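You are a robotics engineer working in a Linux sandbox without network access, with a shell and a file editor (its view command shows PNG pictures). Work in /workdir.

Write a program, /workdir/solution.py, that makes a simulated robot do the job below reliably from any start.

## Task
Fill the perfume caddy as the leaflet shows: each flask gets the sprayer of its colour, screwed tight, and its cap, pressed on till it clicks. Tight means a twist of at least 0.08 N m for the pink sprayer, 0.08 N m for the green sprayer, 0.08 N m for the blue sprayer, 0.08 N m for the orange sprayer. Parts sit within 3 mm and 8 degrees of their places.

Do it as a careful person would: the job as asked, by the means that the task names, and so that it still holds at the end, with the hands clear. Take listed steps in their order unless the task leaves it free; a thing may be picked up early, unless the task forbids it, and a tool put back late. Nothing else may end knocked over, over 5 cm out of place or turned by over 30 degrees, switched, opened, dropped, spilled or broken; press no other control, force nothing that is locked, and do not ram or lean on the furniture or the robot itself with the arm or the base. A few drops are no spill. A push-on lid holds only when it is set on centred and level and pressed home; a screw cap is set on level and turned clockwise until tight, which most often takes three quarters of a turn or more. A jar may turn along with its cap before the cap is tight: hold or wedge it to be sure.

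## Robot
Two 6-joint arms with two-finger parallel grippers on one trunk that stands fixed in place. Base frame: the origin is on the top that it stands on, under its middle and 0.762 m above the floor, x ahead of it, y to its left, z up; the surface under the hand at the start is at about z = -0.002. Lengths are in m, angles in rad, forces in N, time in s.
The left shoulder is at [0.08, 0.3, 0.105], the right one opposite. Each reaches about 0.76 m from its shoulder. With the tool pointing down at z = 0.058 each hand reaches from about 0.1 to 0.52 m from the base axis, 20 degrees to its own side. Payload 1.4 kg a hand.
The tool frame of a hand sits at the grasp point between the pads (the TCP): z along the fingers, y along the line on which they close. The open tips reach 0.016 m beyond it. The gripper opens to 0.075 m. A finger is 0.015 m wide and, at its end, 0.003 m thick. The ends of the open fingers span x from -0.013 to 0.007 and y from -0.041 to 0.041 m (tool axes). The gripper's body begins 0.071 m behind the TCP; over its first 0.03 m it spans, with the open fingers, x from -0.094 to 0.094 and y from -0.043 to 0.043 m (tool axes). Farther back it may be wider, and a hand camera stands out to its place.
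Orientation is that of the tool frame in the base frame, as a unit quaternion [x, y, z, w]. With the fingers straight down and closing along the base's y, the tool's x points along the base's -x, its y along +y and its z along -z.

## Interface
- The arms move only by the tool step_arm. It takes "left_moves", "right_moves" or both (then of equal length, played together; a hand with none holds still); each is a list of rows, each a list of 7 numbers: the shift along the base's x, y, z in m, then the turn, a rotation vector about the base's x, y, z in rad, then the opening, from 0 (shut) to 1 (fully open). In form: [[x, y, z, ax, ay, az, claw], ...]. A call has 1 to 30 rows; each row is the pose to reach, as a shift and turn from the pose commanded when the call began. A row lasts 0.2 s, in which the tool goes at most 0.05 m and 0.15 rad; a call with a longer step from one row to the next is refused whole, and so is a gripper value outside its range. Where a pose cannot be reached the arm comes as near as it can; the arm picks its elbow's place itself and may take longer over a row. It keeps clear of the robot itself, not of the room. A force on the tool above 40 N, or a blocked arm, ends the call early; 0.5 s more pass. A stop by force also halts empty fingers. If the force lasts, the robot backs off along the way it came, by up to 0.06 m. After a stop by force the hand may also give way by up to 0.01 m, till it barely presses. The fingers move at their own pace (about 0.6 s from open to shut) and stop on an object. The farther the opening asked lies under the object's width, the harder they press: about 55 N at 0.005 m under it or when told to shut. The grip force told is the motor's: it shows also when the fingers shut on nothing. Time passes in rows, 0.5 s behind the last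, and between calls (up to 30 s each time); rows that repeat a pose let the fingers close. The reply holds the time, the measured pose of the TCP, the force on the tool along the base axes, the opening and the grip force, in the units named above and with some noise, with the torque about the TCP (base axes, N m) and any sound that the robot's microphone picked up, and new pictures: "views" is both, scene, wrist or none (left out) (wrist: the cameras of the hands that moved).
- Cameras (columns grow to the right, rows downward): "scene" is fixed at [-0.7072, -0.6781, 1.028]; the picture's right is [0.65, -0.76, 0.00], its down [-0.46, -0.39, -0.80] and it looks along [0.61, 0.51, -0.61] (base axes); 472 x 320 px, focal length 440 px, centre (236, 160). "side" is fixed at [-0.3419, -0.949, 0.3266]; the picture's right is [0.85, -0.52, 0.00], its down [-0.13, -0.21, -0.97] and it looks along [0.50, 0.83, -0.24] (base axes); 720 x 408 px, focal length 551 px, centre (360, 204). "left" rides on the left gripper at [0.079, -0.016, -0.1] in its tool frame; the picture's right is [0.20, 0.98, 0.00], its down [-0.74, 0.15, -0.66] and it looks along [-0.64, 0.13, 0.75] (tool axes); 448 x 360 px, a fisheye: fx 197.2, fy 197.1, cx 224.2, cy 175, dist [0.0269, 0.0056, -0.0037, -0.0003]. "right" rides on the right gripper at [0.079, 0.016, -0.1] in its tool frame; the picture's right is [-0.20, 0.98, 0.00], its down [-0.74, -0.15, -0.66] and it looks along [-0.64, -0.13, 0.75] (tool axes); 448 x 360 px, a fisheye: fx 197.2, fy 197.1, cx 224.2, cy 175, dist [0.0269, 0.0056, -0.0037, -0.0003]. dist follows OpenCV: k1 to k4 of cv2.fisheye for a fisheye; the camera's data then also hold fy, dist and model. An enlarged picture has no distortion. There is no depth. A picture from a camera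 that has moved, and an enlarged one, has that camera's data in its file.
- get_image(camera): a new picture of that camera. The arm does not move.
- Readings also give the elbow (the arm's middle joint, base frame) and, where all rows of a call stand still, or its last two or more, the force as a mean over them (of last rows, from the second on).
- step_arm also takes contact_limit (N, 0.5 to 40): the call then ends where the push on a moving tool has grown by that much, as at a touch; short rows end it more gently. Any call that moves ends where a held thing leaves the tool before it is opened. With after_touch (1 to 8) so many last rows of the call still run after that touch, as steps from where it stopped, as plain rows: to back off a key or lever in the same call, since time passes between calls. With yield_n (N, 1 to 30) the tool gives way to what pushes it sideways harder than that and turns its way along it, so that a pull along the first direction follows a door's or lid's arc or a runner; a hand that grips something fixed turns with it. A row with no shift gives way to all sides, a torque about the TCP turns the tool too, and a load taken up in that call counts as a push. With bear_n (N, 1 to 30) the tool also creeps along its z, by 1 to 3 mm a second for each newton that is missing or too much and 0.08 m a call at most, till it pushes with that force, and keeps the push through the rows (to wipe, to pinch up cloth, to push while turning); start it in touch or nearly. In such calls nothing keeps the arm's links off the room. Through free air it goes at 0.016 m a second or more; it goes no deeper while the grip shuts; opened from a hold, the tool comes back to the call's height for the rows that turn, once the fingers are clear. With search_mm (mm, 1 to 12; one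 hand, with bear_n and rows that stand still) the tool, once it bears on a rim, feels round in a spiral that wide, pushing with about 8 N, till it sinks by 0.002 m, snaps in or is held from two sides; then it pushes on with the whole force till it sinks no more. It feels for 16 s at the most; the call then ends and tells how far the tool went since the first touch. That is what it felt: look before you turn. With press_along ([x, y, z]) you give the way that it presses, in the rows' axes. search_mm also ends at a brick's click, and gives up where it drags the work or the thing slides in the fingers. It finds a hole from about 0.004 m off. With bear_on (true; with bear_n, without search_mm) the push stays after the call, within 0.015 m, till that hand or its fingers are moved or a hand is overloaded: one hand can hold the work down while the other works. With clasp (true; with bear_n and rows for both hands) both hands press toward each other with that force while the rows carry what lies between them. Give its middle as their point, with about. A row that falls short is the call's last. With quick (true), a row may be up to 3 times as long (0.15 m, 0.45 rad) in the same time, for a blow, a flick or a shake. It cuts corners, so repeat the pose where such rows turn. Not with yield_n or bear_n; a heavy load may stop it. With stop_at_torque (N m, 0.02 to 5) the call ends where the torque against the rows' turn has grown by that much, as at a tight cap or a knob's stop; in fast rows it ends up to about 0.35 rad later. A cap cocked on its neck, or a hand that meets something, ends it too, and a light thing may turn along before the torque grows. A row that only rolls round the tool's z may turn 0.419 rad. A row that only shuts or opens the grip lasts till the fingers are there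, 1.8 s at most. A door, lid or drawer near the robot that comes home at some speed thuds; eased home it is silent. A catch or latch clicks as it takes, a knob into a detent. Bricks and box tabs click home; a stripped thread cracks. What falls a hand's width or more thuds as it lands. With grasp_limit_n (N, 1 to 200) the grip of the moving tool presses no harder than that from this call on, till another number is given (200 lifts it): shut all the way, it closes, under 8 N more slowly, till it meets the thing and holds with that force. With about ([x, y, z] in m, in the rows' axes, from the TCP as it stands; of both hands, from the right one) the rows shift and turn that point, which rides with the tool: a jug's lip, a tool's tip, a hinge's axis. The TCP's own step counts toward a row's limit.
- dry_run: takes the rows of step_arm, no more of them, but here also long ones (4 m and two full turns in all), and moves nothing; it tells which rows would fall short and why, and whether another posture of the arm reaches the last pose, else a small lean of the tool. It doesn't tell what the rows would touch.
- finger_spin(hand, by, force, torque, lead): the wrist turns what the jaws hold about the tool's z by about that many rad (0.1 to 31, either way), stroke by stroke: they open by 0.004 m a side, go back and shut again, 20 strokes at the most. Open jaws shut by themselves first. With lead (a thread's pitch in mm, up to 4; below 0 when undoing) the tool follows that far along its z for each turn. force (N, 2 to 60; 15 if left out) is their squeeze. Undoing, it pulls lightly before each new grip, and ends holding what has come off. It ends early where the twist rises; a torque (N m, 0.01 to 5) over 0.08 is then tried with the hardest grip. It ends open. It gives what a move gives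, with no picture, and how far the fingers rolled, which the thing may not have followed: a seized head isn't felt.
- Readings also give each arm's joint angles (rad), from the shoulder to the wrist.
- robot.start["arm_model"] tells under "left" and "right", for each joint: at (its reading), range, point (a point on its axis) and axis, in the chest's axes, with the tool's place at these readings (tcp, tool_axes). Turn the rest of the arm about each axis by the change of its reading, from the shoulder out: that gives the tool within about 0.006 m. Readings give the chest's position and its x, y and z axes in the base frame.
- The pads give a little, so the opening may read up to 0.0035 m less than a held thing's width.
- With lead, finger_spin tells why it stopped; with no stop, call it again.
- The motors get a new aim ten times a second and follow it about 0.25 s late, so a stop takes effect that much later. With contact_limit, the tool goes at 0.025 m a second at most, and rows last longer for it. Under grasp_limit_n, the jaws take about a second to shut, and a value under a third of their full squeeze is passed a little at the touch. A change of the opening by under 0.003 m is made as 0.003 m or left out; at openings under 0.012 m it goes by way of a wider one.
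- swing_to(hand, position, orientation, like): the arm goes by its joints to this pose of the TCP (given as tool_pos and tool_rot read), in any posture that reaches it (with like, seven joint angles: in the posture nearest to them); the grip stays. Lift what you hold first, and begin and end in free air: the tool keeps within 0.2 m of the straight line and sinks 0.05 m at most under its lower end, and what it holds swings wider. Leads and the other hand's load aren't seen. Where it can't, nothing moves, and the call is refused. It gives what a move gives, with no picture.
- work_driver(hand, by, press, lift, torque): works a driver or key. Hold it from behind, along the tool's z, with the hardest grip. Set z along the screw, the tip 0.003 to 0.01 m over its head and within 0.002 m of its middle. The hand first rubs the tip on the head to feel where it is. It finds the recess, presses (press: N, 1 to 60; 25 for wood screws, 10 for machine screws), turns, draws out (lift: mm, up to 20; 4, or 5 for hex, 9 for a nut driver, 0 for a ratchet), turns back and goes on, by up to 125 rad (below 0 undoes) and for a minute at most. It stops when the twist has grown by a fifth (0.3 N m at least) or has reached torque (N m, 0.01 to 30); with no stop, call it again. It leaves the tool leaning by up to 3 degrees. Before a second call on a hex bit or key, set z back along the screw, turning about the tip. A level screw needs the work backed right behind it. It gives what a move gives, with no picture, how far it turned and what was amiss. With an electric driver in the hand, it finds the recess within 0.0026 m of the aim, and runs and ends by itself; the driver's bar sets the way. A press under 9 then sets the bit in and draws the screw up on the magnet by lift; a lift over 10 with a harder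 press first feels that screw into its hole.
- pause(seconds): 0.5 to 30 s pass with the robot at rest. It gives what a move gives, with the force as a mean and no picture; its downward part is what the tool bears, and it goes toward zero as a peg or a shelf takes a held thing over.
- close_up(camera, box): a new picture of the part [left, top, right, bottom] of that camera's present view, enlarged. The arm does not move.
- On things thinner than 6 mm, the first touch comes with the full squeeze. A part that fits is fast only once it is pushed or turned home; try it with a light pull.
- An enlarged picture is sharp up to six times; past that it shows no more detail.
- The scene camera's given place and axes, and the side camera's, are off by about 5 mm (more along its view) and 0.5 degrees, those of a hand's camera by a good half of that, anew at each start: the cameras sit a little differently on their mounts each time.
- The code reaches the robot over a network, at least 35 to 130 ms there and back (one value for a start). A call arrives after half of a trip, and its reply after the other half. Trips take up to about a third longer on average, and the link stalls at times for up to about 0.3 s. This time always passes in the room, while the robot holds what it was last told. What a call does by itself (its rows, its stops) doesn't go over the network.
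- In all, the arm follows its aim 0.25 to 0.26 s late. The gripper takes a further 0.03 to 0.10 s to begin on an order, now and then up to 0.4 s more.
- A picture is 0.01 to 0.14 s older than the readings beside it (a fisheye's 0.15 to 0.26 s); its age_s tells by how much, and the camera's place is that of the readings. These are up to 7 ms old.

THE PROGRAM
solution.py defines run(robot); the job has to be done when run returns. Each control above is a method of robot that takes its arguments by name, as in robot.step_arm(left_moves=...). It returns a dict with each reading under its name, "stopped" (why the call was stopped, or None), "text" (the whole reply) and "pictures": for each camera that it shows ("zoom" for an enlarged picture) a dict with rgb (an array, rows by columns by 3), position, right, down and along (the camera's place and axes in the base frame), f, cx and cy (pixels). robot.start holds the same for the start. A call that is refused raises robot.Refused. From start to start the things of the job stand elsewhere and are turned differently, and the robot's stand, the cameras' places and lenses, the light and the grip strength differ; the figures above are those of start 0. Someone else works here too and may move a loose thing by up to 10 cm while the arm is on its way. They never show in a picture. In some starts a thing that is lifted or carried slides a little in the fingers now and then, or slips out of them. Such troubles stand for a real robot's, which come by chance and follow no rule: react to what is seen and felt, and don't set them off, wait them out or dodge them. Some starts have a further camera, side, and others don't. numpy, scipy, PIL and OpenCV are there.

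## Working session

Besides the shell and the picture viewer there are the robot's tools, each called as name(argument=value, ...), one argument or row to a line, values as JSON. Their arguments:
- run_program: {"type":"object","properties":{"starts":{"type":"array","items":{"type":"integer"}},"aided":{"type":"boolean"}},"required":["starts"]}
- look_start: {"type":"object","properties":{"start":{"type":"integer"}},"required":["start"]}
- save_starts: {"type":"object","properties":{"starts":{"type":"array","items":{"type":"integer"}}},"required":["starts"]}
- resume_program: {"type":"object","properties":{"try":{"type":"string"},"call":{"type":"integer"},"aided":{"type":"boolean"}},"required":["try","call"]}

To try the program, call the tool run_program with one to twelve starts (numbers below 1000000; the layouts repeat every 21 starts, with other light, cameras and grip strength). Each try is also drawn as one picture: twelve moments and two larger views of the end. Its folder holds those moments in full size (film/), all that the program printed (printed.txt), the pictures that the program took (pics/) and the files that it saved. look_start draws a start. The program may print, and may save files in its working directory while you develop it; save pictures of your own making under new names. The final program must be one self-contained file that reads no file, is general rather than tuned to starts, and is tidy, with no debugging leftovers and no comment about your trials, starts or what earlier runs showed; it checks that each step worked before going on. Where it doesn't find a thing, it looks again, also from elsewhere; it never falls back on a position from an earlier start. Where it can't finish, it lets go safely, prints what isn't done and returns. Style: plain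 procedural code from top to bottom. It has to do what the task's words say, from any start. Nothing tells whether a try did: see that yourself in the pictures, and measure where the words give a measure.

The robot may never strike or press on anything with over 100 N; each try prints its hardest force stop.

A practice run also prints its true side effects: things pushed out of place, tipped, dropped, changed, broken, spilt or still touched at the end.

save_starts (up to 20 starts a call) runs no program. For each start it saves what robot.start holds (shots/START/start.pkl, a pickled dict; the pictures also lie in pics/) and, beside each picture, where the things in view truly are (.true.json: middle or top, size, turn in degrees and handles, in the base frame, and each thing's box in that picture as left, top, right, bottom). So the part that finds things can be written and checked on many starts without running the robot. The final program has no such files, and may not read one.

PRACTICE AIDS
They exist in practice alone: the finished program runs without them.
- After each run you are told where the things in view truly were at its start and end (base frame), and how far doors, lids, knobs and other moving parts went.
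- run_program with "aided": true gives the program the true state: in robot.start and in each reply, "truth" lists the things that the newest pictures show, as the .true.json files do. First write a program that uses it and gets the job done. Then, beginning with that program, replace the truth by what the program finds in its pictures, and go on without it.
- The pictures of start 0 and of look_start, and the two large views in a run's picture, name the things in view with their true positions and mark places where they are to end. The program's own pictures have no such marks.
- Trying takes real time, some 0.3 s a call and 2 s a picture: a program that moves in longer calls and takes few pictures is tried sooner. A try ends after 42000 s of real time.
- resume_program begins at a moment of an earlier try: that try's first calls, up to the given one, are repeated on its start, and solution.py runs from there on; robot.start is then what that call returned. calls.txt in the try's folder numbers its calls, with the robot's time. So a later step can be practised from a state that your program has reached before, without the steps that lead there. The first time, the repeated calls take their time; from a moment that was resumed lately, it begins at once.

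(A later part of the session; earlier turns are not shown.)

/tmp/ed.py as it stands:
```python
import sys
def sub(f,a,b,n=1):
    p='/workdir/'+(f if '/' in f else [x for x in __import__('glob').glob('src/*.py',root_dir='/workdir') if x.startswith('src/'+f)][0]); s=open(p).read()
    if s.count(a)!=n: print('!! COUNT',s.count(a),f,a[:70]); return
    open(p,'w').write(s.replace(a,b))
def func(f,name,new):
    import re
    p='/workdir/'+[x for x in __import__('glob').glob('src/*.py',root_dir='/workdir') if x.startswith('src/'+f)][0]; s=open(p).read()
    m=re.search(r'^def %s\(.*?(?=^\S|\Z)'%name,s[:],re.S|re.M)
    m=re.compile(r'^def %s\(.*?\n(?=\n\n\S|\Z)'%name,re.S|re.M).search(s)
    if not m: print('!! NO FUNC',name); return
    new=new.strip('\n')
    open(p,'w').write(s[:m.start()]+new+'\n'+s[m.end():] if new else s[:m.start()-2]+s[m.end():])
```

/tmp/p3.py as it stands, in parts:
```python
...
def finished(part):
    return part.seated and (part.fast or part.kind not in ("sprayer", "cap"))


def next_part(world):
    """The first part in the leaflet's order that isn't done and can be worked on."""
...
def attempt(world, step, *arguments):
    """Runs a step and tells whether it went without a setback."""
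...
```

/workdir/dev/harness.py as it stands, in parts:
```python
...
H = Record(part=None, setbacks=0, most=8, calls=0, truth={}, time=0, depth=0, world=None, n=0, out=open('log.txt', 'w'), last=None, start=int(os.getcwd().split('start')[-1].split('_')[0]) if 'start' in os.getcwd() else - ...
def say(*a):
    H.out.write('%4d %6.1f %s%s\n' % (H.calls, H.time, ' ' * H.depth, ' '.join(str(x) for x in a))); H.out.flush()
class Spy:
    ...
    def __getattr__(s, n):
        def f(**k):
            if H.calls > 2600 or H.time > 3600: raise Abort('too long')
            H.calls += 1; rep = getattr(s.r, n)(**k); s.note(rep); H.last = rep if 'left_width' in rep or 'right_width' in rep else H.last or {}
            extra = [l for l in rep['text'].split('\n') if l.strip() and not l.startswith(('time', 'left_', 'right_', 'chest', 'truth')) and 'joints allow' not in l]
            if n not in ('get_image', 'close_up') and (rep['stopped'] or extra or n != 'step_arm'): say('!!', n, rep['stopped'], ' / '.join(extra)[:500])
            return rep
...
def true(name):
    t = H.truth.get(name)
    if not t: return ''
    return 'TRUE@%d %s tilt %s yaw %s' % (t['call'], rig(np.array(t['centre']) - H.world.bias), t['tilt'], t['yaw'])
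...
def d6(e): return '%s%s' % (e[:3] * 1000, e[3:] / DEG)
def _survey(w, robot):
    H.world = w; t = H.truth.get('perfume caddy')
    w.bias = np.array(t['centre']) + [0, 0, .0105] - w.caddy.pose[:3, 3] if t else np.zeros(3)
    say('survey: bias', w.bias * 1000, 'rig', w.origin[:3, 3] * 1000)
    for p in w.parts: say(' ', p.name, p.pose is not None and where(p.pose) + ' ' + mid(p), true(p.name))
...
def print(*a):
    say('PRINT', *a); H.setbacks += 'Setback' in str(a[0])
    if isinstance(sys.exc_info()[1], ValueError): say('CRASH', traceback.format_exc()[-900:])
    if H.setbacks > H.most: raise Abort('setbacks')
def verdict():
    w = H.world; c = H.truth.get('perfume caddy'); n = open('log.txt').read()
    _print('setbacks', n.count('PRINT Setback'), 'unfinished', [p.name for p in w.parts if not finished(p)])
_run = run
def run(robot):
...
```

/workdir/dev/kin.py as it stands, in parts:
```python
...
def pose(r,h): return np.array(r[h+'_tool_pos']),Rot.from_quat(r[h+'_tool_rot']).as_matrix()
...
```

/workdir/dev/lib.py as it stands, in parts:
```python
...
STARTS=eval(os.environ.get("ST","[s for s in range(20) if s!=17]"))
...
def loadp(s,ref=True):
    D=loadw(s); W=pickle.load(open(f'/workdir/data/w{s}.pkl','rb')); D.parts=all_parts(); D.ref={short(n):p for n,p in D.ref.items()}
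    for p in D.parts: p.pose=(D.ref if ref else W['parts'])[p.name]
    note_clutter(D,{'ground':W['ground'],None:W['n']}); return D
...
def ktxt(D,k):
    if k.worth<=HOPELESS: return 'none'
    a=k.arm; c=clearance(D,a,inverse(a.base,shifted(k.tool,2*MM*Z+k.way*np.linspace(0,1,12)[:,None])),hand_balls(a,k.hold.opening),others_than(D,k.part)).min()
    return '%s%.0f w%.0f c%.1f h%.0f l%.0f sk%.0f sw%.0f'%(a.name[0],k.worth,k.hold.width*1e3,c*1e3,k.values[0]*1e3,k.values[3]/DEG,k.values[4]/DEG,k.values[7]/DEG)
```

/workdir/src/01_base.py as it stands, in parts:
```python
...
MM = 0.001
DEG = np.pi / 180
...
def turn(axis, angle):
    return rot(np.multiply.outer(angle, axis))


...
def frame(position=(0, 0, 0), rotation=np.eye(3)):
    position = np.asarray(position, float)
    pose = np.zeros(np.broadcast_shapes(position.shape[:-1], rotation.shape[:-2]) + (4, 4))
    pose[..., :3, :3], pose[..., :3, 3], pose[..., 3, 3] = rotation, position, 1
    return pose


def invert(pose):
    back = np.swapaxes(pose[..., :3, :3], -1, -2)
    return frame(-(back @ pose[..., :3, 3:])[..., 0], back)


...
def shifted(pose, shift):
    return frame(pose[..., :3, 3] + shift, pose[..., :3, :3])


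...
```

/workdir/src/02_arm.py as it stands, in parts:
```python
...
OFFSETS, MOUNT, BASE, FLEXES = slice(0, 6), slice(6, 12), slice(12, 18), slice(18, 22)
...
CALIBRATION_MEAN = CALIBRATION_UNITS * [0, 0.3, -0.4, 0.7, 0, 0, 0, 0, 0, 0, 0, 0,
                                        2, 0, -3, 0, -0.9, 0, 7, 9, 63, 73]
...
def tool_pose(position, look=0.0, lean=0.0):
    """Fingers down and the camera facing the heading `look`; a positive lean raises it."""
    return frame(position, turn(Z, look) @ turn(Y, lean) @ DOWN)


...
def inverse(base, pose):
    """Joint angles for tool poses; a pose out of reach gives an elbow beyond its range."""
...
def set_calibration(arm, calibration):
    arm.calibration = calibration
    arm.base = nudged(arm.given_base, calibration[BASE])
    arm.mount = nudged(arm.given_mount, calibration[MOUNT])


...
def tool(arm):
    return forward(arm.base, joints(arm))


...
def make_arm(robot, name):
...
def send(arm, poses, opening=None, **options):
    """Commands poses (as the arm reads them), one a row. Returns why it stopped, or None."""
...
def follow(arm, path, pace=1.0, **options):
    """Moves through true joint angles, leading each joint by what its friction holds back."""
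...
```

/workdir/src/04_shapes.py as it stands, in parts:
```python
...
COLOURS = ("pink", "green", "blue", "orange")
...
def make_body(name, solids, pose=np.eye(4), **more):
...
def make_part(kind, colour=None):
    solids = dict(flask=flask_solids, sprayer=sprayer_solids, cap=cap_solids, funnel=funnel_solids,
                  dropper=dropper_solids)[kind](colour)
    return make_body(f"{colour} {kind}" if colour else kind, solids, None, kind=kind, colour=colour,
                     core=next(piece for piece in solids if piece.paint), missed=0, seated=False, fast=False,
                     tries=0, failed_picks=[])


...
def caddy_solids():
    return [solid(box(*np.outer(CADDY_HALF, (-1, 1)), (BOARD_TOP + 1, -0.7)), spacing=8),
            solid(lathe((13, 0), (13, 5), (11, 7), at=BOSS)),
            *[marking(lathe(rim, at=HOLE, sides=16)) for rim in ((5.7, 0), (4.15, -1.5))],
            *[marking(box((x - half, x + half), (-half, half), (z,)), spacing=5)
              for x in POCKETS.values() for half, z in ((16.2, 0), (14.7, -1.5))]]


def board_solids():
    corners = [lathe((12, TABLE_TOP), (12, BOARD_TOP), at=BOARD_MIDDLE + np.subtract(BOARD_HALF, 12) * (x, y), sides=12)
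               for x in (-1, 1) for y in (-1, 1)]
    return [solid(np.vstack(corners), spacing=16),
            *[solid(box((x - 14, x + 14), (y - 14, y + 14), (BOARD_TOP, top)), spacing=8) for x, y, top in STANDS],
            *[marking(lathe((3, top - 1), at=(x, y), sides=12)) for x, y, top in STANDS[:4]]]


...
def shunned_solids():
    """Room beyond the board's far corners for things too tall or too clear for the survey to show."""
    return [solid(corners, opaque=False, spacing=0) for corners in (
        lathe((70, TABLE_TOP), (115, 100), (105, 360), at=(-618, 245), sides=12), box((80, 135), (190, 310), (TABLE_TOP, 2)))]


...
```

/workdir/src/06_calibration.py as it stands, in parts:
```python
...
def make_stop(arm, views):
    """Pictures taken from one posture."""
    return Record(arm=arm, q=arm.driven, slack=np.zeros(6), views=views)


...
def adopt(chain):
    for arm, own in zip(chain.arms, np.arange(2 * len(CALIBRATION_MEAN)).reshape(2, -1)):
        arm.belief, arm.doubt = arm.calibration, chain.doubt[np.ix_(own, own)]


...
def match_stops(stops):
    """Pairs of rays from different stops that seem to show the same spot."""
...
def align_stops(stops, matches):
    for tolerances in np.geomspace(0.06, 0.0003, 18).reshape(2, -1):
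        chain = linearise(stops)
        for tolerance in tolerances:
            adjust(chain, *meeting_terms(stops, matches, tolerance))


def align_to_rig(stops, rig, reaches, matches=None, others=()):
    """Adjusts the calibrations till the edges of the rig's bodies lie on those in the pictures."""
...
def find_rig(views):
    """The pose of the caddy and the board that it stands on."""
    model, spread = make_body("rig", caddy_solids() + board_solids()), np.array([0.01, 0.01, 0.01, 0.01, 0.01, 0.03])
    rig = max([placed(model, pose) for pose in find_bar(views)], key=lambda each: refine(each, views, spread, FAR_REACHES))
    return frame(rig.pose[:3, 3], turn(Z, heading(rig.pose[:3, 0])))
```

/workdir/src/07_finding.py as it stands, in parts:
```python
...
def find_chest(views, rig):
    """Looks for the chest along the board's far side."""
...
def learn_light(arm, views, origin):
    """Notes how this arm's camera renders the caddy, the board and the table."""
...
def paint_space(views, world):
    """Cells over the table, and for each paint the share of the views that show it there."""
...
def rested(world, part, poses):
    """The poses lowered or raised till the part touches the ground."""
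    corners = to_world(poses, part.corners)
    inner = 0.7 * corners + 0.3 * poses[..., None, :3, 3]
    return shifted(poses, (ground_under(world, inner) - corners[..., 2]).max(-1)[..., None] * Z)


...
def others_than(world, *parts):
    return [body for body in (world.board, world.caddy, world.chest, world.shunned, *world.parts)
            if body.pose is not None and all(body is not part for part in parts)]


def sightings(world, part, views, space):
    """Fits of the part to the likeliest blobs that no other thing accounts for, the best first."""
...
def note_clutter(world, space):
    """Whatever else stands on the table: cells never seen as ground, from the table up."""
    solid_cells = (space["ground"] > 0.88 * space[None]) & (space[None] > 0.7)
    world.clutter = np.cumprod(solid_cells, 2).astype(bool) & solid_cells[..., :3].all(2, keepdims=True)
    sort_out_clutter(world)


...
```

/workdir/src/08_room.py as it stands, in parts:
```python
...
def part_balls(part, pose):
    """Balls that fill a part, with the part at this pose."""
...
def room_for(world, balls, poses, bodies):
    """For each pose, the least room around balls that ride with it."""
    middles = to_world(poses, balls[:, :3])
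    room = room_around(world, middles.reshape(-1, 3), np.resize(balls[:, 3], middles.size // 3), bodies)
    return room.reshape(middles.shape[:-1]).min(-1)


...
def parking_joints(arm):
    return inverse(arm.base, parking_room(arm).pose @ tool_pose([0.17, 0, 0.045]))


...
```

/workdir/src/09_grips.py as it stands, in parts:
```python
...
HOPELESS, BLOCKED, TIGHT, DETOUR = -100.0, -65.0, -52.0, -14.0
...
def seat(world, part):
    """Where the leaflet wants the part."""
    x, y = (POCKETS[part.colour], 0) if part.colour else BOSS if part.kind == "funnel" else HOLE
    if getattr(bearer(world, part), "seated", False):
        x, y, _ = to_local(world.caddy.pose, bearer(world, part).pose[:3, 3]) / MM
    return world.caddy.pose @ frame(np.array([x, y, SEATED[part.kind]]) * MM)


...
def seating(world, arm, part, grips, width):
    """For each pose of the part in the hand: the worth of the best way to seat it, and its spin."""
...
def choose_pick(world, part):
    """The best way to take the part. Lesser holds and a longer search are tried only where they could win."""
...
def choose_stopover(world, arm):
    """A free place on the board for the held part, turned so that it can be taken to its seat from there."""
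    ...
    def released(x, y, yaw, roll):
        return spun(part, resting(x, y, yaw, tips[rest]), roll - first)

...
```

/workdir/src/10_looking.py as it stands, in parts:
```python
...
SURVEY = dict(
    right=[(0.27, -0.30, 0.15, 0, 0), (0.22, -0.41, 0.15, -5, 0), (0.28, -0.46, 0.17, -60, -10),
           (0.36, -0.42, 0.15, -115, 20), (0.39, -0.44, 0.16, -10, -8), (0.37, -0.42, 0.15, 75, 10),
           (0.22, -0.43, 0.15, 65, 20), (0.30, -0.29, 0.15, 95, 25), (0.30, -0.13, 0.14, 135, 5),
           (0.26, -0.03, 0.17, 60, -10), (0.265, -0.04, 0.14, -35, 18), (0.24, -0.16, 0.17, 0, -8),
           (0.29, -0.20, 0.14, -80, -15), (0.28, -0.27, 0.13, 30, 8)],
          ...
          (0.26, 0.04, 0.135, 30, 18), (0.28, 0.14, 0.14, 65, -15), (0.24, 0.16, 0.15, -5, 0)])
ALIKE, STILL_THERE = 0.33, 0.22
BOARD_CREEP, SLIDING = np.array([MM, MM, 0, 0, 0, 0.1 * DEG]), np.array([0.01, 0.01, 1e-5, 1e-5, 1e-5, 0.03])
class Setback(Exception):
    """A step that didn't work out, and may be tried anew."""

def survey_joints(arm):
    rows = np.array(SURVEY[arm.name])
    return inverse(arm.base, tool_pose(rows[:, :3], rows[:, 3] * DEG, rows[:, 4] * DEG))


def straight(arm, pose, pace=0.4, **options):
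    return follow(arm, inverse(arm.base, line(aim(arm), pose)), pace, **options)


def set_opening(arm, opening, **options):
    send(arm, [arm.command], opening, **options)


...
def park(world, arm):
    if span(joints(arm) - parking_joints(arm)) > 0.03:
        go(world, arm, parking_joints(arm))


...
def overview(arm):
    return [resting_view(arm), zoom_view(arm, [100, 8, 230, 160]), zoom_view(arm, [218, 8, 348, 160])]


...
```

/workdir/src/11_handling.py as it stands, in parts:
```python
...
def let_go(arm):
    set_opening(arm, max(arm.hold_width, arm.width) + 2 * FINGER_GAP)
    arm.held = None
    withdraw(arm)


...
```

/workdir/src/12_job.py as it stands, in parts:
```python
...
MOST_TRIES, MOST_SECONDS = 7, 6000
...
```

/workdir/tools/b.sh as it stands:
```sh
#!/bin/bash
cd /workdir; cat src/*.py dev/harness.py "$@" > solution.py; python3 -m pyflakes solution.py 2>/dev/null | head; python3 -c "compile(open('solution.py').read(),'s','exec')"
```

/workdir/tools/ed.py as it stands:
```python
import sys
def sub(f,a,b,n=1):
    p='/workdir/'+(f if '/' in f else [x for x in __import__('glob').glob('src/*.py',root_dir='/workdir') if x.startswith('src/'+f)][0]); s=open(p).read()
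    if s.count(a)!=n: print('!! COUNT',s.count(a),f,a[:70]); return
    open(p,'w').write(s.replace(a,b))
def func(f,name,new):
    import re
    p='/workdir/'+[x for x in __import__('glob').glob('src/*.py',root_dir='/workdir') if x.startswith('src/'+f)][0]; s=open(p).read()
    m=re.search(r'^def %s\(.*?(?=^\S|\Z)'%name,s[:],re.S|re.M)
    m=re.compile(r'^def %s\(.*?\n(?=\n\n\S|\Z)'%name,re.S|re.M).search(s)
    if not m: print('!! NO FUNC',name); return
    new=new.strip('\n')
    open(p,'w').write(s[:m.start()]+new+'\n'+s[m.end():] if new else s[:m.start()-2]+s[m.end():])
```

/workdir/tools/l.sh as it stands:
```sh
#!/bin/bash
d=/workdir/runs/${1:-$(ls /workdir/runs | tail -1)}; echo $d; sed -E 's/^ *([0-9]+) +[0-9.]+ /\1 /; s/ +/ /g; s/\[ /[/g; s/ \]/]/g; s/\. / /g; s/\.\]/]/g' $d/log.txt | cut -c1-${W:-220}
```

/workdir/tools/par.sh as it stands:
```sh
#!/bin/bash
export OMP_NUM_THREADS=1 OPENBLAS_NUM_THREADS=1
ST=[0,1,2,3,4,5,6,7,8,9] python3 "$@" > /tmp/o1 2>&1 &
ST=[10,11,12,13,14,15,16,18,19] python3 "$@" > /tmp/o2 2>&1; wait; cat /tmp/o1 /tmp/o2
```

View /workdir/runs/032_start19/film.png

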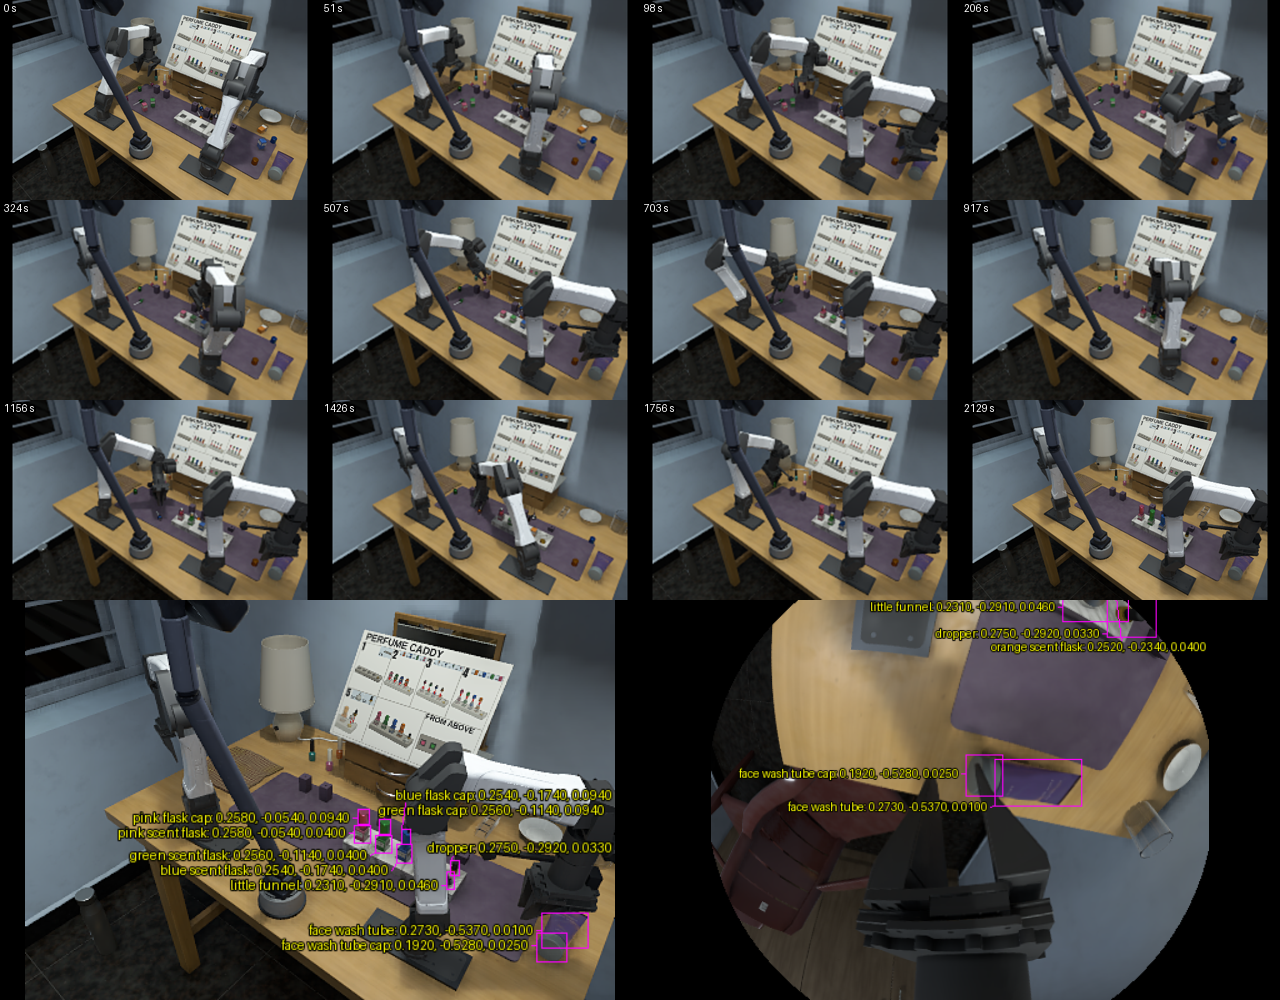

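```bash
cd /workdir && tools/l.sh 032_start19 | awk '$1>=630 && $1<=700' | grep -v " look \|path\|MOVED" | cut -c1-150 | head -34; echo; tools/l.sh 032_start8 | awk '($1>=725 && $1<=756) || ($1>=1230 && $1<=1345)' | grep -v " look \|path\|straight\|home_in" | cut -c1-180
```

```text
630 inspect green sprayer True 0.52 [-56.8 -0.2 44.2] tilt 0.4 head 95 mid [-56.7 -0.3 28.2] TRUE@630 [-57.2 0.9 28.5] tilt 0 yaw -111.0
630 DONE green sprayer
630 CHECKPOINT blue sprayer
639 inspect blue sprayer True 0.57 [-85.4 133.2 -16.9] tilt 90.3 head -45 mid [-96.8 144.5 -16.8] TRUE@639 [-96.8 145.4 -17.5] tilt 90 yaw -49.0
639 pick right worth -60 w3 h-35 d4 lean -48 skew 23 slant -9 pitch 29 swivel 40
649 straight l [-112 100.2 22.8] miss [-1 -0.8 1.3][-0.2 0 0.1] F [1.6 -2.9 1.8] w 42.4
650 press [-3 0.2 -0] F [0.6 -1.2 1.6] [1.8 -0.5 0.2][-0.1 0.1 0]
651 press [-3 0.2 -0] F [7.1 -5.3 3] [2.8 -3.5 -0.3][-0.1 0.2 -0.5]
652 press [-4 0.3 -0] F [7.1 -5.6 0.6] [2.7 -3.7 -0.1][-0.4 -0.3 -0.4]
653 press [-5 0.4 -0] F [8.8 -6.7 1.1] [2.7 -4.1 -0][-0.6 -0.6 -0.5]
654 press [-6 0.4 -0] F [9.7 -5.2 -0.2] [2.7 -4.1 -0][-0.6 -0.4 -0.5]
655 press [-7 0.5 -0] F [8.2 -3 -0.3] [2.7 -3.7 -0.6][-0.4 -0.5 -0.6]
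656 press [-8 0.6 -0] F [11.3 -1.8 0] [2.7 -4.2 -0.7][-0.4 -0.6 -0.6]
657 press [-9 0.7 -0] F [12 -4.7 0.1] [2.7 -4.3 -0.5][-0.5 -0.5 -0.6]
658 press [-9 0.7 -0] F [9 -3.7 2.5] [2.8 -2.8 -0.7][0.1 0.3 0.2]
659 press [-10 0.7 -0] F [12.1 -4.5 0.7] [2.8 -3.3 -1][-0.4 -0.4 0.1]
661 straight l [-112 70 22.8] miss [4.4 0.7 0.9][-0.6 -0.8 1.9] F [5.1 -9.8 1.6] w 28.0
663 straight l [-112 70 52.8] miss [3.1 3.3 -2.8][0.4 -0.2 1.2] F [-2.6 4.5 -2.9] w 38.0
682 NOTE check_rig [-17.7 -0.1 0][0 -0 2.5] [-17.7 -0.1 0][0 -0 2.5] TRUE@682 [1.3 -18 -10.5] tilt 0 yaw -92.0
682 NOTE cleared the way for blue sprayer
694 inspect blue sprayer True 0.53 [-89.8 111.9 -17.4] tilt 90.2 head -45 mid [-101.6 122.7 -17.3] TRUE@694 [-101.2 123 -17.5] tilt 90 yaw -47.0
694 pick left worth -37 w3 h-41 d5 lean -1 skew -5 slant -7 pitch -83 swivel 35

728 inspect dropper True 0.51 [-65.2 143.1 -1.3] tilt 0.4 head 85 mid [-65.2 143.1 -0.8] TRUE@728 [-64.4 143.7 -1.5] tilt 0 yaw 25.0
728 pick right worth -8 w13 h19 d5 lean 18 skew -11 slant 0 pitch 18 swivel 0
734 refine take dropper 0.44 [-0 -0.2 0][-0 -0 0]
741 took dropper w 11.9 grip [-4 0 26.8] pitch 17.9 side -0.0
741 stopover -11 [-208.3 -9.6 -11.6] tilt 59.9 head -45
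751 check_grip w 11.9 grip [-4.2 -0.2 27.5] pitch 17.7 side 1.1 like 0.41 views 2 mid [-207.6 -10 28.1] TRUE@751 [-208.4 -6.8 28.5] tilt 60 yaw -51.0
755 NOTE cleared the way for orange sprayer
1236 inspect dropper True 0.55 [-201.4 -19.6 -18.4] tilt 95.2 head -46 mid [-201 -19.9 -18.5] TRUE@1236 [-201.8 -17 -18.5] tilt 96 yaw -44.0
1236 pick right worth -12 w13 h17 d6 lean -50 skew 1 slant 3 pitch 45 swivel 0
1245 refine take dropper 0.51 [-0.6 -0.3 -0.1][-0 0 -0]
1252 !! step_arm stopped in row 6 (right hand): the held thing left the tool; the commanded pose is now the measured one stopped in row 6 (right hand): the held thing left the tool
1252 SETBACK in take : the dropper didn't come up with the hand
1252 PRINT Setback: the dropper didn't come up with the hand.
1252 CHECKPOINT dropper
1272 NOTE check_rig [0 0 0][0 0 0] [-0 0 0][-0 -0 -0] TRUE@1272 [0 0 -10.5] tilt 0 yaw -88.0
1289 inspect dropper True 0.54 [-210.9 -9.8 -18.7] tilt 95.6 head -48 mid [-210.6 -10.1 -18.7] TRUE@1289 [-211.5 -7.7 -18.5] tilt 95 yaw -46.0
1289 pick left worth -16 w17 h2 d5 lean 2 skew 0 slant -6 pitch 97 swivel 0
1295 refine take dropper 0.45 [0.1 -0.4 -0][0 -0 0]
1302 took dropper w 16.0 grip [0.3 -0 10.4] pitch 97.2 side 0.0
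1302 stopover -11 [-220.4 -8.7 -19.5] tilt 90.0 head -54
1306 check_grip w 16.0 grip [0.1 0.1 10.7] pitch 95.9 side 0.2 like 0.40 views 1 mid [-221.9 -9.5 18.8] TRUE@1306 [-222.5 -7.2 18.5] tilt 87 yaw -52.0
1318 inspect dropper True 0.54 [-221.1 -9.2 -19] tilt 90.2 head -54 mid [-220.8 -9.6 -19] TRUE@1318 [-221.4 -6.3 -19.5] tilt 90 yaw -52.0
1318 pick right worth -10 w17 h3 d6 lean -51 skew 0 slant 2 pitch 39 swivel 0
1327 refine take dropper 0.44 [-0.3 -0.3 -0.1][-0 0 -0]
1331 took dropper w 15.8 grip [-1.6 -0 12.9] pitch 39.0 side 0.0
1343 check_grip w 15.8 grip [-1.9 -0.7 14.6] pitch 38.8 side -0.1 like 0.45 views 2 mid [120.8 24.6 38.4] TRUE@1343 [120 23.3 38.5] tilt 0 yaw 172.0
1343 refine set_in caddy 0.68 [0 -0 0][-0 -0 0]
```

```bash
cd /workdir && tools/l.sh 032_start6 | awk '($1>=425 && $1<=500) || ($1>=808 && $1<=833)' | grep -v " look \|path" | cut -c1-130
```

```text
431 straight r [-115.6 0.1 60.6] miss [-0.7 1.1 -0.8][0.2 0.3 -0.2] F [1.8 3.9 0.2] w 32.0
440 straight r [-115.6 0.1 59.9] miss [0.2 0.5 -0.9][-0 0.4 -0.2] F [2.3 3.5 1.4] w 31.8
447 MOVED pink sprayer since 446 [-116 -1.2 31.5] tilt 3 -> TRUE@447 [-116 1.8 31.5] tilt 0 yaw -44.0
449 straight r [-115.6 0.1 59.3] miss [-0.5 -0.3 -1][0.2 0.2 -0.2] F [1.1 1.6 0.2] w 32.3
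451 MOVED pink sprayer since 450 [-115 1.8 31.5] tilt 2 -> TRUE@451 [-116 -1.2 31.5] tilt 3 yaw -114.0
458 straight r [-115.6 0.1 58.6] miss [-0.4 0.4 -0.9][0 0.4 -0.1] F [2.7 2.8 0.8] w 31.7
465 MOVED pink sprayer since 464 [-116 -1.2 30.5] tilt 3 -> TRUE@465 [-117 1.8 29.5] tilt 0 yaw 116.0
467 straight r [-115.6 0.1 57.9] miss [-0.6 0.8 -1.1][0.3 0.1 -0.1] F [1.6 2.2 -0.9] w 32.1
474 MOVED pink sprayer since 473 [-116 -1.2 29.5] tilt 3 -> TRUE@474 [-116 1.8 28.5] tilt 0 yaw 16.0
476 straight r [-115.6 0.1 57.2] miss [-0.9 1.2 -1.1][0.1 0.1 -0.3] F [2.5 3.1 -0.3] w 32.0
481 twist 0.07 0.17 facing 72
482 twist 0.13 0.18 facing 64
485 straight r [-115.6 0.1 56.6] miss [-0.4 0.7 -0.7][0 0.4 -0.2] F [1.5 3.6 1.1] w 32.2
487 !! step_arm stopped in row 4 (right hand): the torque grew by the amount asked; the commanded pose is now the measured one sto
488 twist 0.26 0.33 facing 151
491 straight r [-115.6 0.1 56.5] miss [-0.3 -0.6 -1][0.2 0.2 -0.3] F [2.8 3.9 1] w 32.0
493 !! step_arm stopped in row 3 (right hand): the torque grew by the amount asked; the commanded pose is now the measured one sto
494 twist 0.30 0.32 facing 157
496 straight r [-116 -0.5 90.2] miss [-1.1 -0.8 -0.3][-0.2 0.2 0] F [4.2 4.2 0] w 31.7
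808 check_grip w 20.0 grip [-1.5 1.8 14.2] pitch -27.0 side -4.6 like 0.47 views 2 mid [2.1 2.7 93.4] TRUE@808 [3 3 92.5] tilt 5 y
808 refine set_in blue flask 0.46 [0.2 0.1 0][-0 0 -0]
809 straight r [4 -8.3 119.1] miss [-2.4 0.4 -2.8][-0.1 0.5 0.2] F [-2.6 -2.4 -3.2] w 20.0
812 home_in [0.2 1.6 -0.8][-0 0.3 0.2]
813 straight r [4 -8.3 106.1] miss [-1.3 0.1 -3.8][-0.4 0.6 0] F [2 2.2 0.2] w 20.0
814 straight r [4 -7.9 97.1] miss [-1.4 0 -3.3][-0.4 0.5 -0.1] F [0.8 0 0.6] w 20.0
815 straight r [4.1 -7.6 88.1] miss [-1.4 0.2 -2.7][-0.3 0.3 0.1] F [0.1 1.2 1.1] w 20.0
816 straight r [4.1 -7.4 79.1] miss [-1.9 -0.2 -2.9][-0.3 0.4 0.1] F [0.2 2.2 1] w 20.0
817 straight r [4 -7.3 70.1] miss [-1.8 -0.3 -1.6][-0.2 0.2 0] F [0.4 0.4 1.2] w 20.0
818 straight r [3.9 -7.3 60.6] miss [0.9 0.8 5.7][0.2 -0.8 0.1] F [2.5 2.1 7.7] w 20.0
819 straight r [4.5 -7.9 69.4] miss [-1.1 -0.7 -0.8][-0.3 -0.1 0.2] F [-1 -1 -2.2] w 20.0
820 straight r [4.5 -7.9 60.6] miss [1 0.7 5.7][0.1 -0.7 0.2] F [2.2 2.7 7.1] w 20.0
821 straight r [2.8 -7.2 69.3] miss [-1.5 -2.3 -2.2][-0.4 0.1 0.2] F [-3.5 -2.7 -2] w 20.0
822 straight r [2.8 -7.2 60.6] miss [0.6 -0.8 5.6][-0 -0.5 -0] F [-2.1 -2.2 3.3] w 20.0
823 straight r [5 -6.5 69.2] miss [-1.3 -0.3 -1.2][-0.2 -0 -0] F [-3.1 -1.1 -2.7] w 20.0
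824 straight r [5 -6.5 60.6] miss [0.4 0.6 5.7][-0 -0.5 0.1] F [1.9 3 7] w 20.0
825 straight r [3.6 -8.9 69.3] miss [-1.2 0.1 -1.2][-0.2 -0.1 -0.2] F [-1.6 -3.1 -3] w 20.0
826 straight r [3.6 -8.9 60.6] miss [2.8 1.3 5.8][-0 -1.3 -0.3] F [3.8 2 6.2] w 20.0
827 straight r [3 -5.8 69.4] miss [-2.1 -0.5 -2.4][-0.7 -0.1 0] F [1 1.3 -0.8] w 20.0
828 straight r [3 -5.8 60.6] miss [-1.2 -0 5.1][-0.3 -0.5 0.2] F [0.6 2.1 8.1] w 20.0
829 straight r [5.8 -7.9 68.8] miss [-0.1 -0.3 0.7][0.2 -0.6 0.1] F [1.5 3 0.4] w 20.0
830 straight r [5.8 -7.9 60.6] miss [0.6 0.3 6][0.4 -0.8 0.2] F [1.6 2.4 6.2] w 20.0
831 straight r [2 -8.3 69.6] miss [-2 -0.5 -0.5][0.1 -0.2 0] F [-2.5 -2.9 -1.3] w 20.0
832 straight r [2 -8.3 60.6] miss [0.1 0.1 2.7][-0.1 -0.5 -0.1] F [0.1 -0.4 4] w 20.0
832 lower True [0.1 2.1 0.7][-0.1 -0.5 -0.1]
```

```bash
cd /workdir && cat > dev/plan6.py <<'E'
exec(open('/workdir/dev/lib.py').read())
R=np.random.default_rng(STARTS[0]); t0=time.time()
POST=[('flask',90),('sprayer',90),('cap',90),('cap',180),('funnel',115),('funnel',0),('dropper',96),('cap',0),('sprayer',180)]
while time.time()-t0<520:
    s=R.choice(STARTS); D=loadp(s); D.arms[0].other,D.arms[1].other=D.arms[::-1]; keep=[p.pose for p in D.parts]
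    for kind,tilt in POST:
        for p,x in zip(D.parts,keep): p.pose=x; p.seated=False
        n=R.choice([i for i,p in enumerate(D.parts) if p.kind==kind])
        for p in D.parts[:n]: p.pose=seat(D,p); p.seated=True
        p=D.parts[n]
        while 1:
            xy=R.uniform((-500,-150),(360,185)); p.pose=rested(D,p,D.board.pose@frame([*xy*MM,0],turn(Z,R.uniform(0,6.3))@turn(Y,tilt*DEG)))
            if room_for(D,part_balls(p,np.eye(4)),shifted(p.pose,(8 if kind=='flask' else 5 if kind=='funnel' else 1)*MM*Z),others_than(D,p))>-.5*MM-(kind=='funnel')*5*MM: break
        t=time.time(); txt=''
        for it in range(4):
            k=choose_pick(D,p); txt+=' ['+ktxt(D,k)+']'
            if k.worth<BLOCKED: txt+=' BLOCKED'; break
            a=k.arm; a.grip=invert(k.tool)@k.held; w,sp=seating(D,a,p,a.grip[None],k.hold.width)
            if w[0]>DETOUR-4: break
            a.held=p; a.width=k.hold.width; so=choose_stopover(D,a); a.held=None; p.pose=so.resting; txt+=' >%.0f t%.0f'%(so.worth,np.arccos(so.released[2,2].clip(-1,1))/DEG)
        else: txt+=' LOOP'
        print(s,kind,tilt,xy.round(),'%.0fs'%(time.time()-t),txt,flush=True)
        if time.time()-t0>520: break
E
tools/par.sh dev/plan6.py > /tmp/p6.txt; wc -l /tmp/p6.txt; grep -E "BLOCKED|LOOP|Error|\[.-[3-6][0-9]|>-[2-9][0-9]|funnel 115| 180 " /tmp/p6.txt | sed -E 's/ h-?[0-9]+ l/ l/g; s/ sk-?[0-9]+ sw-?[0-9]+//g; s/ +/ /g' | sort -k2,3 | cut -c1-170
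```

```text
90 /tmp/p6.txt
11 cap 180 [-221. -92.] 13s [l-20 w25 c8.6 l32] >-7 t106 [r-6 w25 c6.9 l-49]
12 cap 180 [191. -65.] 13s [r-22 w25 c6.5 l33] >-7 t105 [l-6 w25 c7.3 l30]
14 cap 180 [-333. 111.] 25s [l-36 w25 c3.0 l-45] >-5 t111 [r-5 w25 c7.1 l-47]
15 cap 180 [ 45. -112.] 18s [r-19 w25 c7.9 l36] >-7 t102 [l-7 w25 c6.9 l26]
16 cap 180 [-380. 154.] 22s [l-36 w25 c3.8 l-45] >-5 t111 [r-6 w25 c6.4 l-46]
4 cap 180 [-130. 174.] 10s [l-82 w25 c-4.3 l40] BLOCKED
7 cap 180 [ 332. -145.] 12s [r-20 w25 c7.2 l34] >-7 t104 [l-7 w25 c7.3 l32]
7 cap 180 [-428. 129.] 16s [l-20 w25 c7.5 l-53] >-5 t103 [r-6 w25 c7.1 l-44]
8 cap 180 [ 237. -139.] 17s [r-22 w25 c7.3 l34] >-7 t104 [l-7 w25 c7.3 l31]
9 cap 180 [167. -47.] 15s [r-20 w25 c7.1 l34] >-7 t104 [l-6 w25 c6.8 l31]
4 cap 90 [ 224. -128.] 14s [r-32 w25 c0.3 l0] >-5 t90 [r-7 w25 c7.1 l34]
8 cap 90 [-32. 163.] 12s [r-81 w25 c-24.7 l-45] BLOCKED
16 flask 90 [ -59. -104.] 8s [r-14 w28 c7.1 l-3] >-5 t90 [r-5 w28 c7.2 l-52]
11 funnel 115 [ 58. -128.] 15s [r-62 w6 c-2.6 l27] >-2 t52 [r-0 w6 c20.0 l-5]
12 funnel 115 [-299. 32.] 23s [l-29 w32 c7.3 l27] >-2 t46 [r-0 w6 c18.5 l-8]
14 funnel 115 [-323. 154.] 3s [none] BLOCKED
15 funnel 115 [160. 181.] 20s [r-31 w32 c2.7 l-51] >-1 t41 [r-0 w6 c15.6 l0]
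16 funnel 115 [234. -47.] 21s [r-28 w32 c7.3 l32] >-2 t41 [r-0 w6 c20.0 l-5]
4 funnel 115 [-277. -69.] 23s [r-27 w32 c7.4 l-53] >-1 t38 [r-0 w6 c20.0 l-6]
7 funnel 115 [-294. 144.] 5s [l-67 w6 c-0.6 l1] BLOCKED
7 funnel 115 [344. 171.] 18s [r-50 w32 c7.8 l-2] >-2 t75 [r-0 w6 c20.0 l-10]
8 funnel 115 [-349. 139.] 17s [l-48 w32 c-1.1 l-46] >-1 t44 [r-0 w6 c20.0 l-10]
9 funnel 115 [242. 145.] 16s [r-27 w32 c7.3 l33] >-2 t40 [r-0 w6 c20.0 l-9]
11 sprayer 180 [-489. -143.] 23s [l-20 w22 c7.1 l36] >-9 t102 [r-8 w22 c5.2 l-45]
12 sprayer 180 [264. -24.] 12s [r-19 w22 c8.0 l-55] >-8 t101 [r-8 w22 c6.7 l-36]
14 sprayer 180 [-159. -50.] 22s [l-20 w22 c8.2 l-54] >-8 t102 [r-8 w22 c5.0 l-47]
15 sprayer 180 [258. -8.] 16s [r-19 w22 c7.4 l-56] >-8 t100 [r-7 w22 c6.0 l-43]
16 sprayer 180 [-275. -100.] 24s [r-19 w22 c6.8 l36] >-9 t102 [l-8 w22 c5.6 l31]
4 sprayer 180 [-375. -14.] 24s [l-17 w22 c7.0 l37] >-9 t101 [r-8 w22 c6.4 l-49]
7 sprayer 180 [ 301. -136.] 18s [r-18 w22 c7.2 l37] >-9 t101 [l-9 w22 c4.8 l26]
7 sprayer 180 [-243. 75.] 21s [r-18 w22 c7.4 l39] >-9 t99 [l-8 w22 c5.1 l31]
8 sprayer 180 [-48. -46.] 29s [l-18 w22 c11.7 l-62] >-8 t94 [r-8 w22 c6.3 l-43]
```

```bash
cd /workdir && sed -n '/^def find_bar/,$p' src/06_calibration.py
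```

```text
def find_bar(views):
    """The two poses, end for end, at which the caddy best fits a white bar on a dark ground."""
    cell = 4 * MM
    places = grid(np.arange(0.05, 0.65, cell), np.arange(-0.6, 0.6, cell), [-0.005 - TABLE_TOP * MM])[:, :, 0]
    whiteness = np.ma.median(np.ma.masked_invalid(colours_at(views, places.reshape(-1, 3)).min(-1)), 0)
    whiteness = np.log(15 + whiteness.filled(np.ma.median(whiteness))).reshape(places.shape[:2])
    around, yaws, scores = grid(*[np.arange(-45, 46) * cell] * 2, [0])[:, :, 0], np.arange(0, 180, 2) * DEG, []
    for yaw in yaws:
        beyond = (np.abs(around @ turn(Z, yaw))[..., :2] - np.array(CADDY_HALF) * MM).max(-1)
        inside, rim = beyond < 0, (beyond >= 0) & (beyond < 0.02)
        scores.append(cv2.filter2D(whiteness, -1, inside / inside.sum() - rim / rim.sum()))
    best = np.unravel_index(np.argmax(scores), np.shape(scores))
    return frame(places[best[1:]], turn(Z, yaws[best[0]] + np.array([0, np.pi])))


def find_rig(views):
    """The pose of the caddy and the board that it stands on."""
    model, spread = make_body("rig", caddy_solids() + board_solids()), np.array([0.01, 0.01, 0.01, 0.01, 0.01, 0.03])
    rig = max([placed(model, pose) for pose in find_bar(views)], key=lambda each: refine(each, views, spread, FAR_REACHES))
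    return frame(rig.pose[:3, 3], turn(Z, heading(rig.pose[:3, 0])))
```

```bash
cd /workdir && python3 - <<'E'
exec(open('/workdir/tools/ed.py').read())
sub('10','''def survey_joints(arm):
    rows = np.array(SURVEY[arm.name])
    return inverse(arm.base, tool_pose(rows[:, :3], rows[:, 3] * DEG, rows[:, 4] * DEG))''','''def survey_joints(arm, nearer=0.0):
    rows = np.array(SURVEY[arm.name])
    return inverse(arm.base, tool_pose(rows[:, :3] - nearer * X, rows[:, 3] * DEG, rows[:, 4] * DEG))''')
sub('10','ALIKE, STILL_THERE = 0.33, 0.22','RIG_FOUND, ALIKE, STILL_THERE = 0.4, 0.33, 0.22')
func('10','survey','''
def survey(world, nearer):
    """Looks over the table with both hands, calibrates the arms and finds the things."""
    stops = []
    for arm in world.arms:
        set_calibration(arm, CALIBRATION_MEAN)
        straight(arm, tool_pose([0.25, 0.3 * arm.side, 0.15]), 1.0)
    for arm in world.arms[::-1]:
        for q in survey_joints(arm, nearer):
            follow(arm, q)
            stops.append(make_stop(arm, overview(arm)))
        follow(arm, parking_joints(arm))
    matches, wide = match_stops(stops), [stop.views[0] for stop in stops]
    align_stops(stops, matches)
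    world.origin = world.board.pose = world.caddy.pose = world.shunned.pose = find_rig(wide)
    fit = align_to_rig(stops, world.rig, (8 * MM, 5 * MM, 3 * MM), matches)
    if fit.support < RIG_FOUND:
        raise Setback("the caddy and its board are nowhere to be seen")
    adopt(fit)
    world.chest, world.in_doubt = find_chest(wide, world.rig), False
    for arm in world.arms:
        learn_light(arm, wide, world.origin)
        arm.doubt[BASE, BASE] += np.diag(BOARD_CREEP ** 2)
    space, views = paint_space(wide, world), [view for stop in stops for view in stop.views]
    for part in world.parts:
        part.guesses = [fit.pose for fit in sightings(world, part, views, space) if fit.likeness > ALIKE - 0.08]
        part.pose = part.guesses.pop(0) if part.guesses else None
    note_clutter(world, space)
''')
func('12','run','''
def make_world(robot):
    left, right = arms = [make_arm(robot, name) for name in ("left", "right")]
    left.other, right.other = right, left
    board, caddy = rig = [make_body("board", board_solids()), make_body("caddy", caddy_solids())]
    parts = [make_part(kind, colour) for kind in ("flask", "sprayer", "cap") for colour in COLOURS]
    return Record(arms=arms, rig=rig, board=board, caddy=caddy, shunned=make_body("shunned", shunned_solids()),
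                  parts=parts + [make_part("funnel"), make_part("dropper")], in_doubt=False, room_made=False)


def stand_back(world, arm):
    """Lowers what the hand still holds onto whatever is under it, lets go and moves clear."""
    if arm.held:
        arm.way_out = tool(arm)
        straight(arm, rested(world, arm.held, arm.held.pose) @ invert(arm.grip), 0.15, contact_limit=8)
        let_go(arm)
    park(world, arm)


def fill_caddy(world):
    for _ in range(3):
        while next_part(world) and max(arm.time for arm in world.arms) < MOST_SECONDS:
            attempt(world, work_on, next_part(world))
        if attempt(world, recover) and attempt(world, look_over) and not next_part(world):
            break
    for arm in world.arms:
        attempt(world, stand_back, arm)


def run(robot):
    world = make_world(robot)
    if any(attempt(world, survey, nearer) for nearer in (0, 0.015, 0.03)):
        fill_caddy(world)
    undone = [part.name for part in world.parts if not finished(part)]
    print("Not done: " + ", ".join(undone) if undone else "The caddy is filled.")
''')
sub('dev/harness.py',"def _survey(w, robot):\n","def _survey(_, w, nearer):\n")
sub('dev/harness.py',"say('survey: bias',","say('survey: support', H.support, 'bias',")
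sub('dev/harness.py',"if not finished(p)])\n_run","if not finished(p)], 'MB', __import__('resource').getrusage(0).ru_maxrss // 1024, 'cpu %.0f' % time.process_time())\n_run")
E
cat > dev/drop.py <<'E'


# ---- stress test: drop parts once, in starts >= 500
if H.start >= 500:
    H.most = 30; _R = np.random.default_rng(H.start); _left = {'funnel', 'dropper', *[c + ' ' + k for k, n in (('flask', 1), ('sprayer', 1), ('cap', 3)) for c in _R.choice(COLOURS, n, replace=False)]}
    _take0 = take
    def take(world, pick):
        arm = _take0(world, pick)
        if pick.part.name in _left:
            _left.remove(pick.part.name); say('NOTE dropping', pick.part.name)
            set_opening(arm, arm.hold_width + .008); set_opening(arm, 0); send(arm, [arm.command] * 5); arm.robot.get_image(camera='scene')
            raise Setback('dropped on purpose ' + true(pick.part.name))
        return arm
E
sed -i 's/H.calls > 2600 or H.time > 3600/H.calls > 3200 or H.time > 4800/' dev/harness.py; sed -n '/^def align_to_rig/,/^def find_bar/p' src/06_calibration.py; tools/b.sh dev/drop.py
```

```text
def align_to_rig(stops, rig, reaches, matches=None, others=()):
    """Adjusts the calibrations till the edges of the rig's bodies lie on those in the pictures."""
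    chain = linearise(stops)
    for reach in reaches:
        seen = [(k, stop.pose, gather_edges(stop.views, body, reach, [*rig, *others]))
                for k, stop in enumerate(stops) for body in rig]
        for tolerance in np.geomspace(0.5, 0.12, 6) * reach:
            weights, pulls, merits = np.zeros((len(stops), 6, 6)), np.zeros((len(stops), 6)), [0.0]
            for k, pose, edges in seen:
                if edges is not None:
                    slopes = -levers(edges, pose[:3, 3])
                    expected = slopes @ difference(stops[k].pose, pose)
                    offsets, merit = nearest_edges(edges, expected, tolerance)
                    weighted = slopes.T * merit / edge_noise(edges) ** 2
                    weights[k] += weighted @ slopes
                    pulls[k] += weighted @ (offsets - expected)
                    merits.extend(merit)
            weight, pull = meeting_terms(stops, matches, 0) if matches else (0, 0)
            adjust(chain, weight + block_diag(*weights), pull + pulls.ravel())
    chain.support, chain.samples = np.mean(merits), len(merits)
    return chain


def colours_at(views, points):
    """Colours that the views show at the points; NaN where a view doesn't show them."""
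    colours = np.full((len(views), len(points), 3), np.nan, np.float32)
    for row, view in zip(colours, views):
        shown = in_picture(view, points)
        row[shown] = look_up(view.rgb, project(view, points[shown]))
    return colours


def find_bar(views):
```

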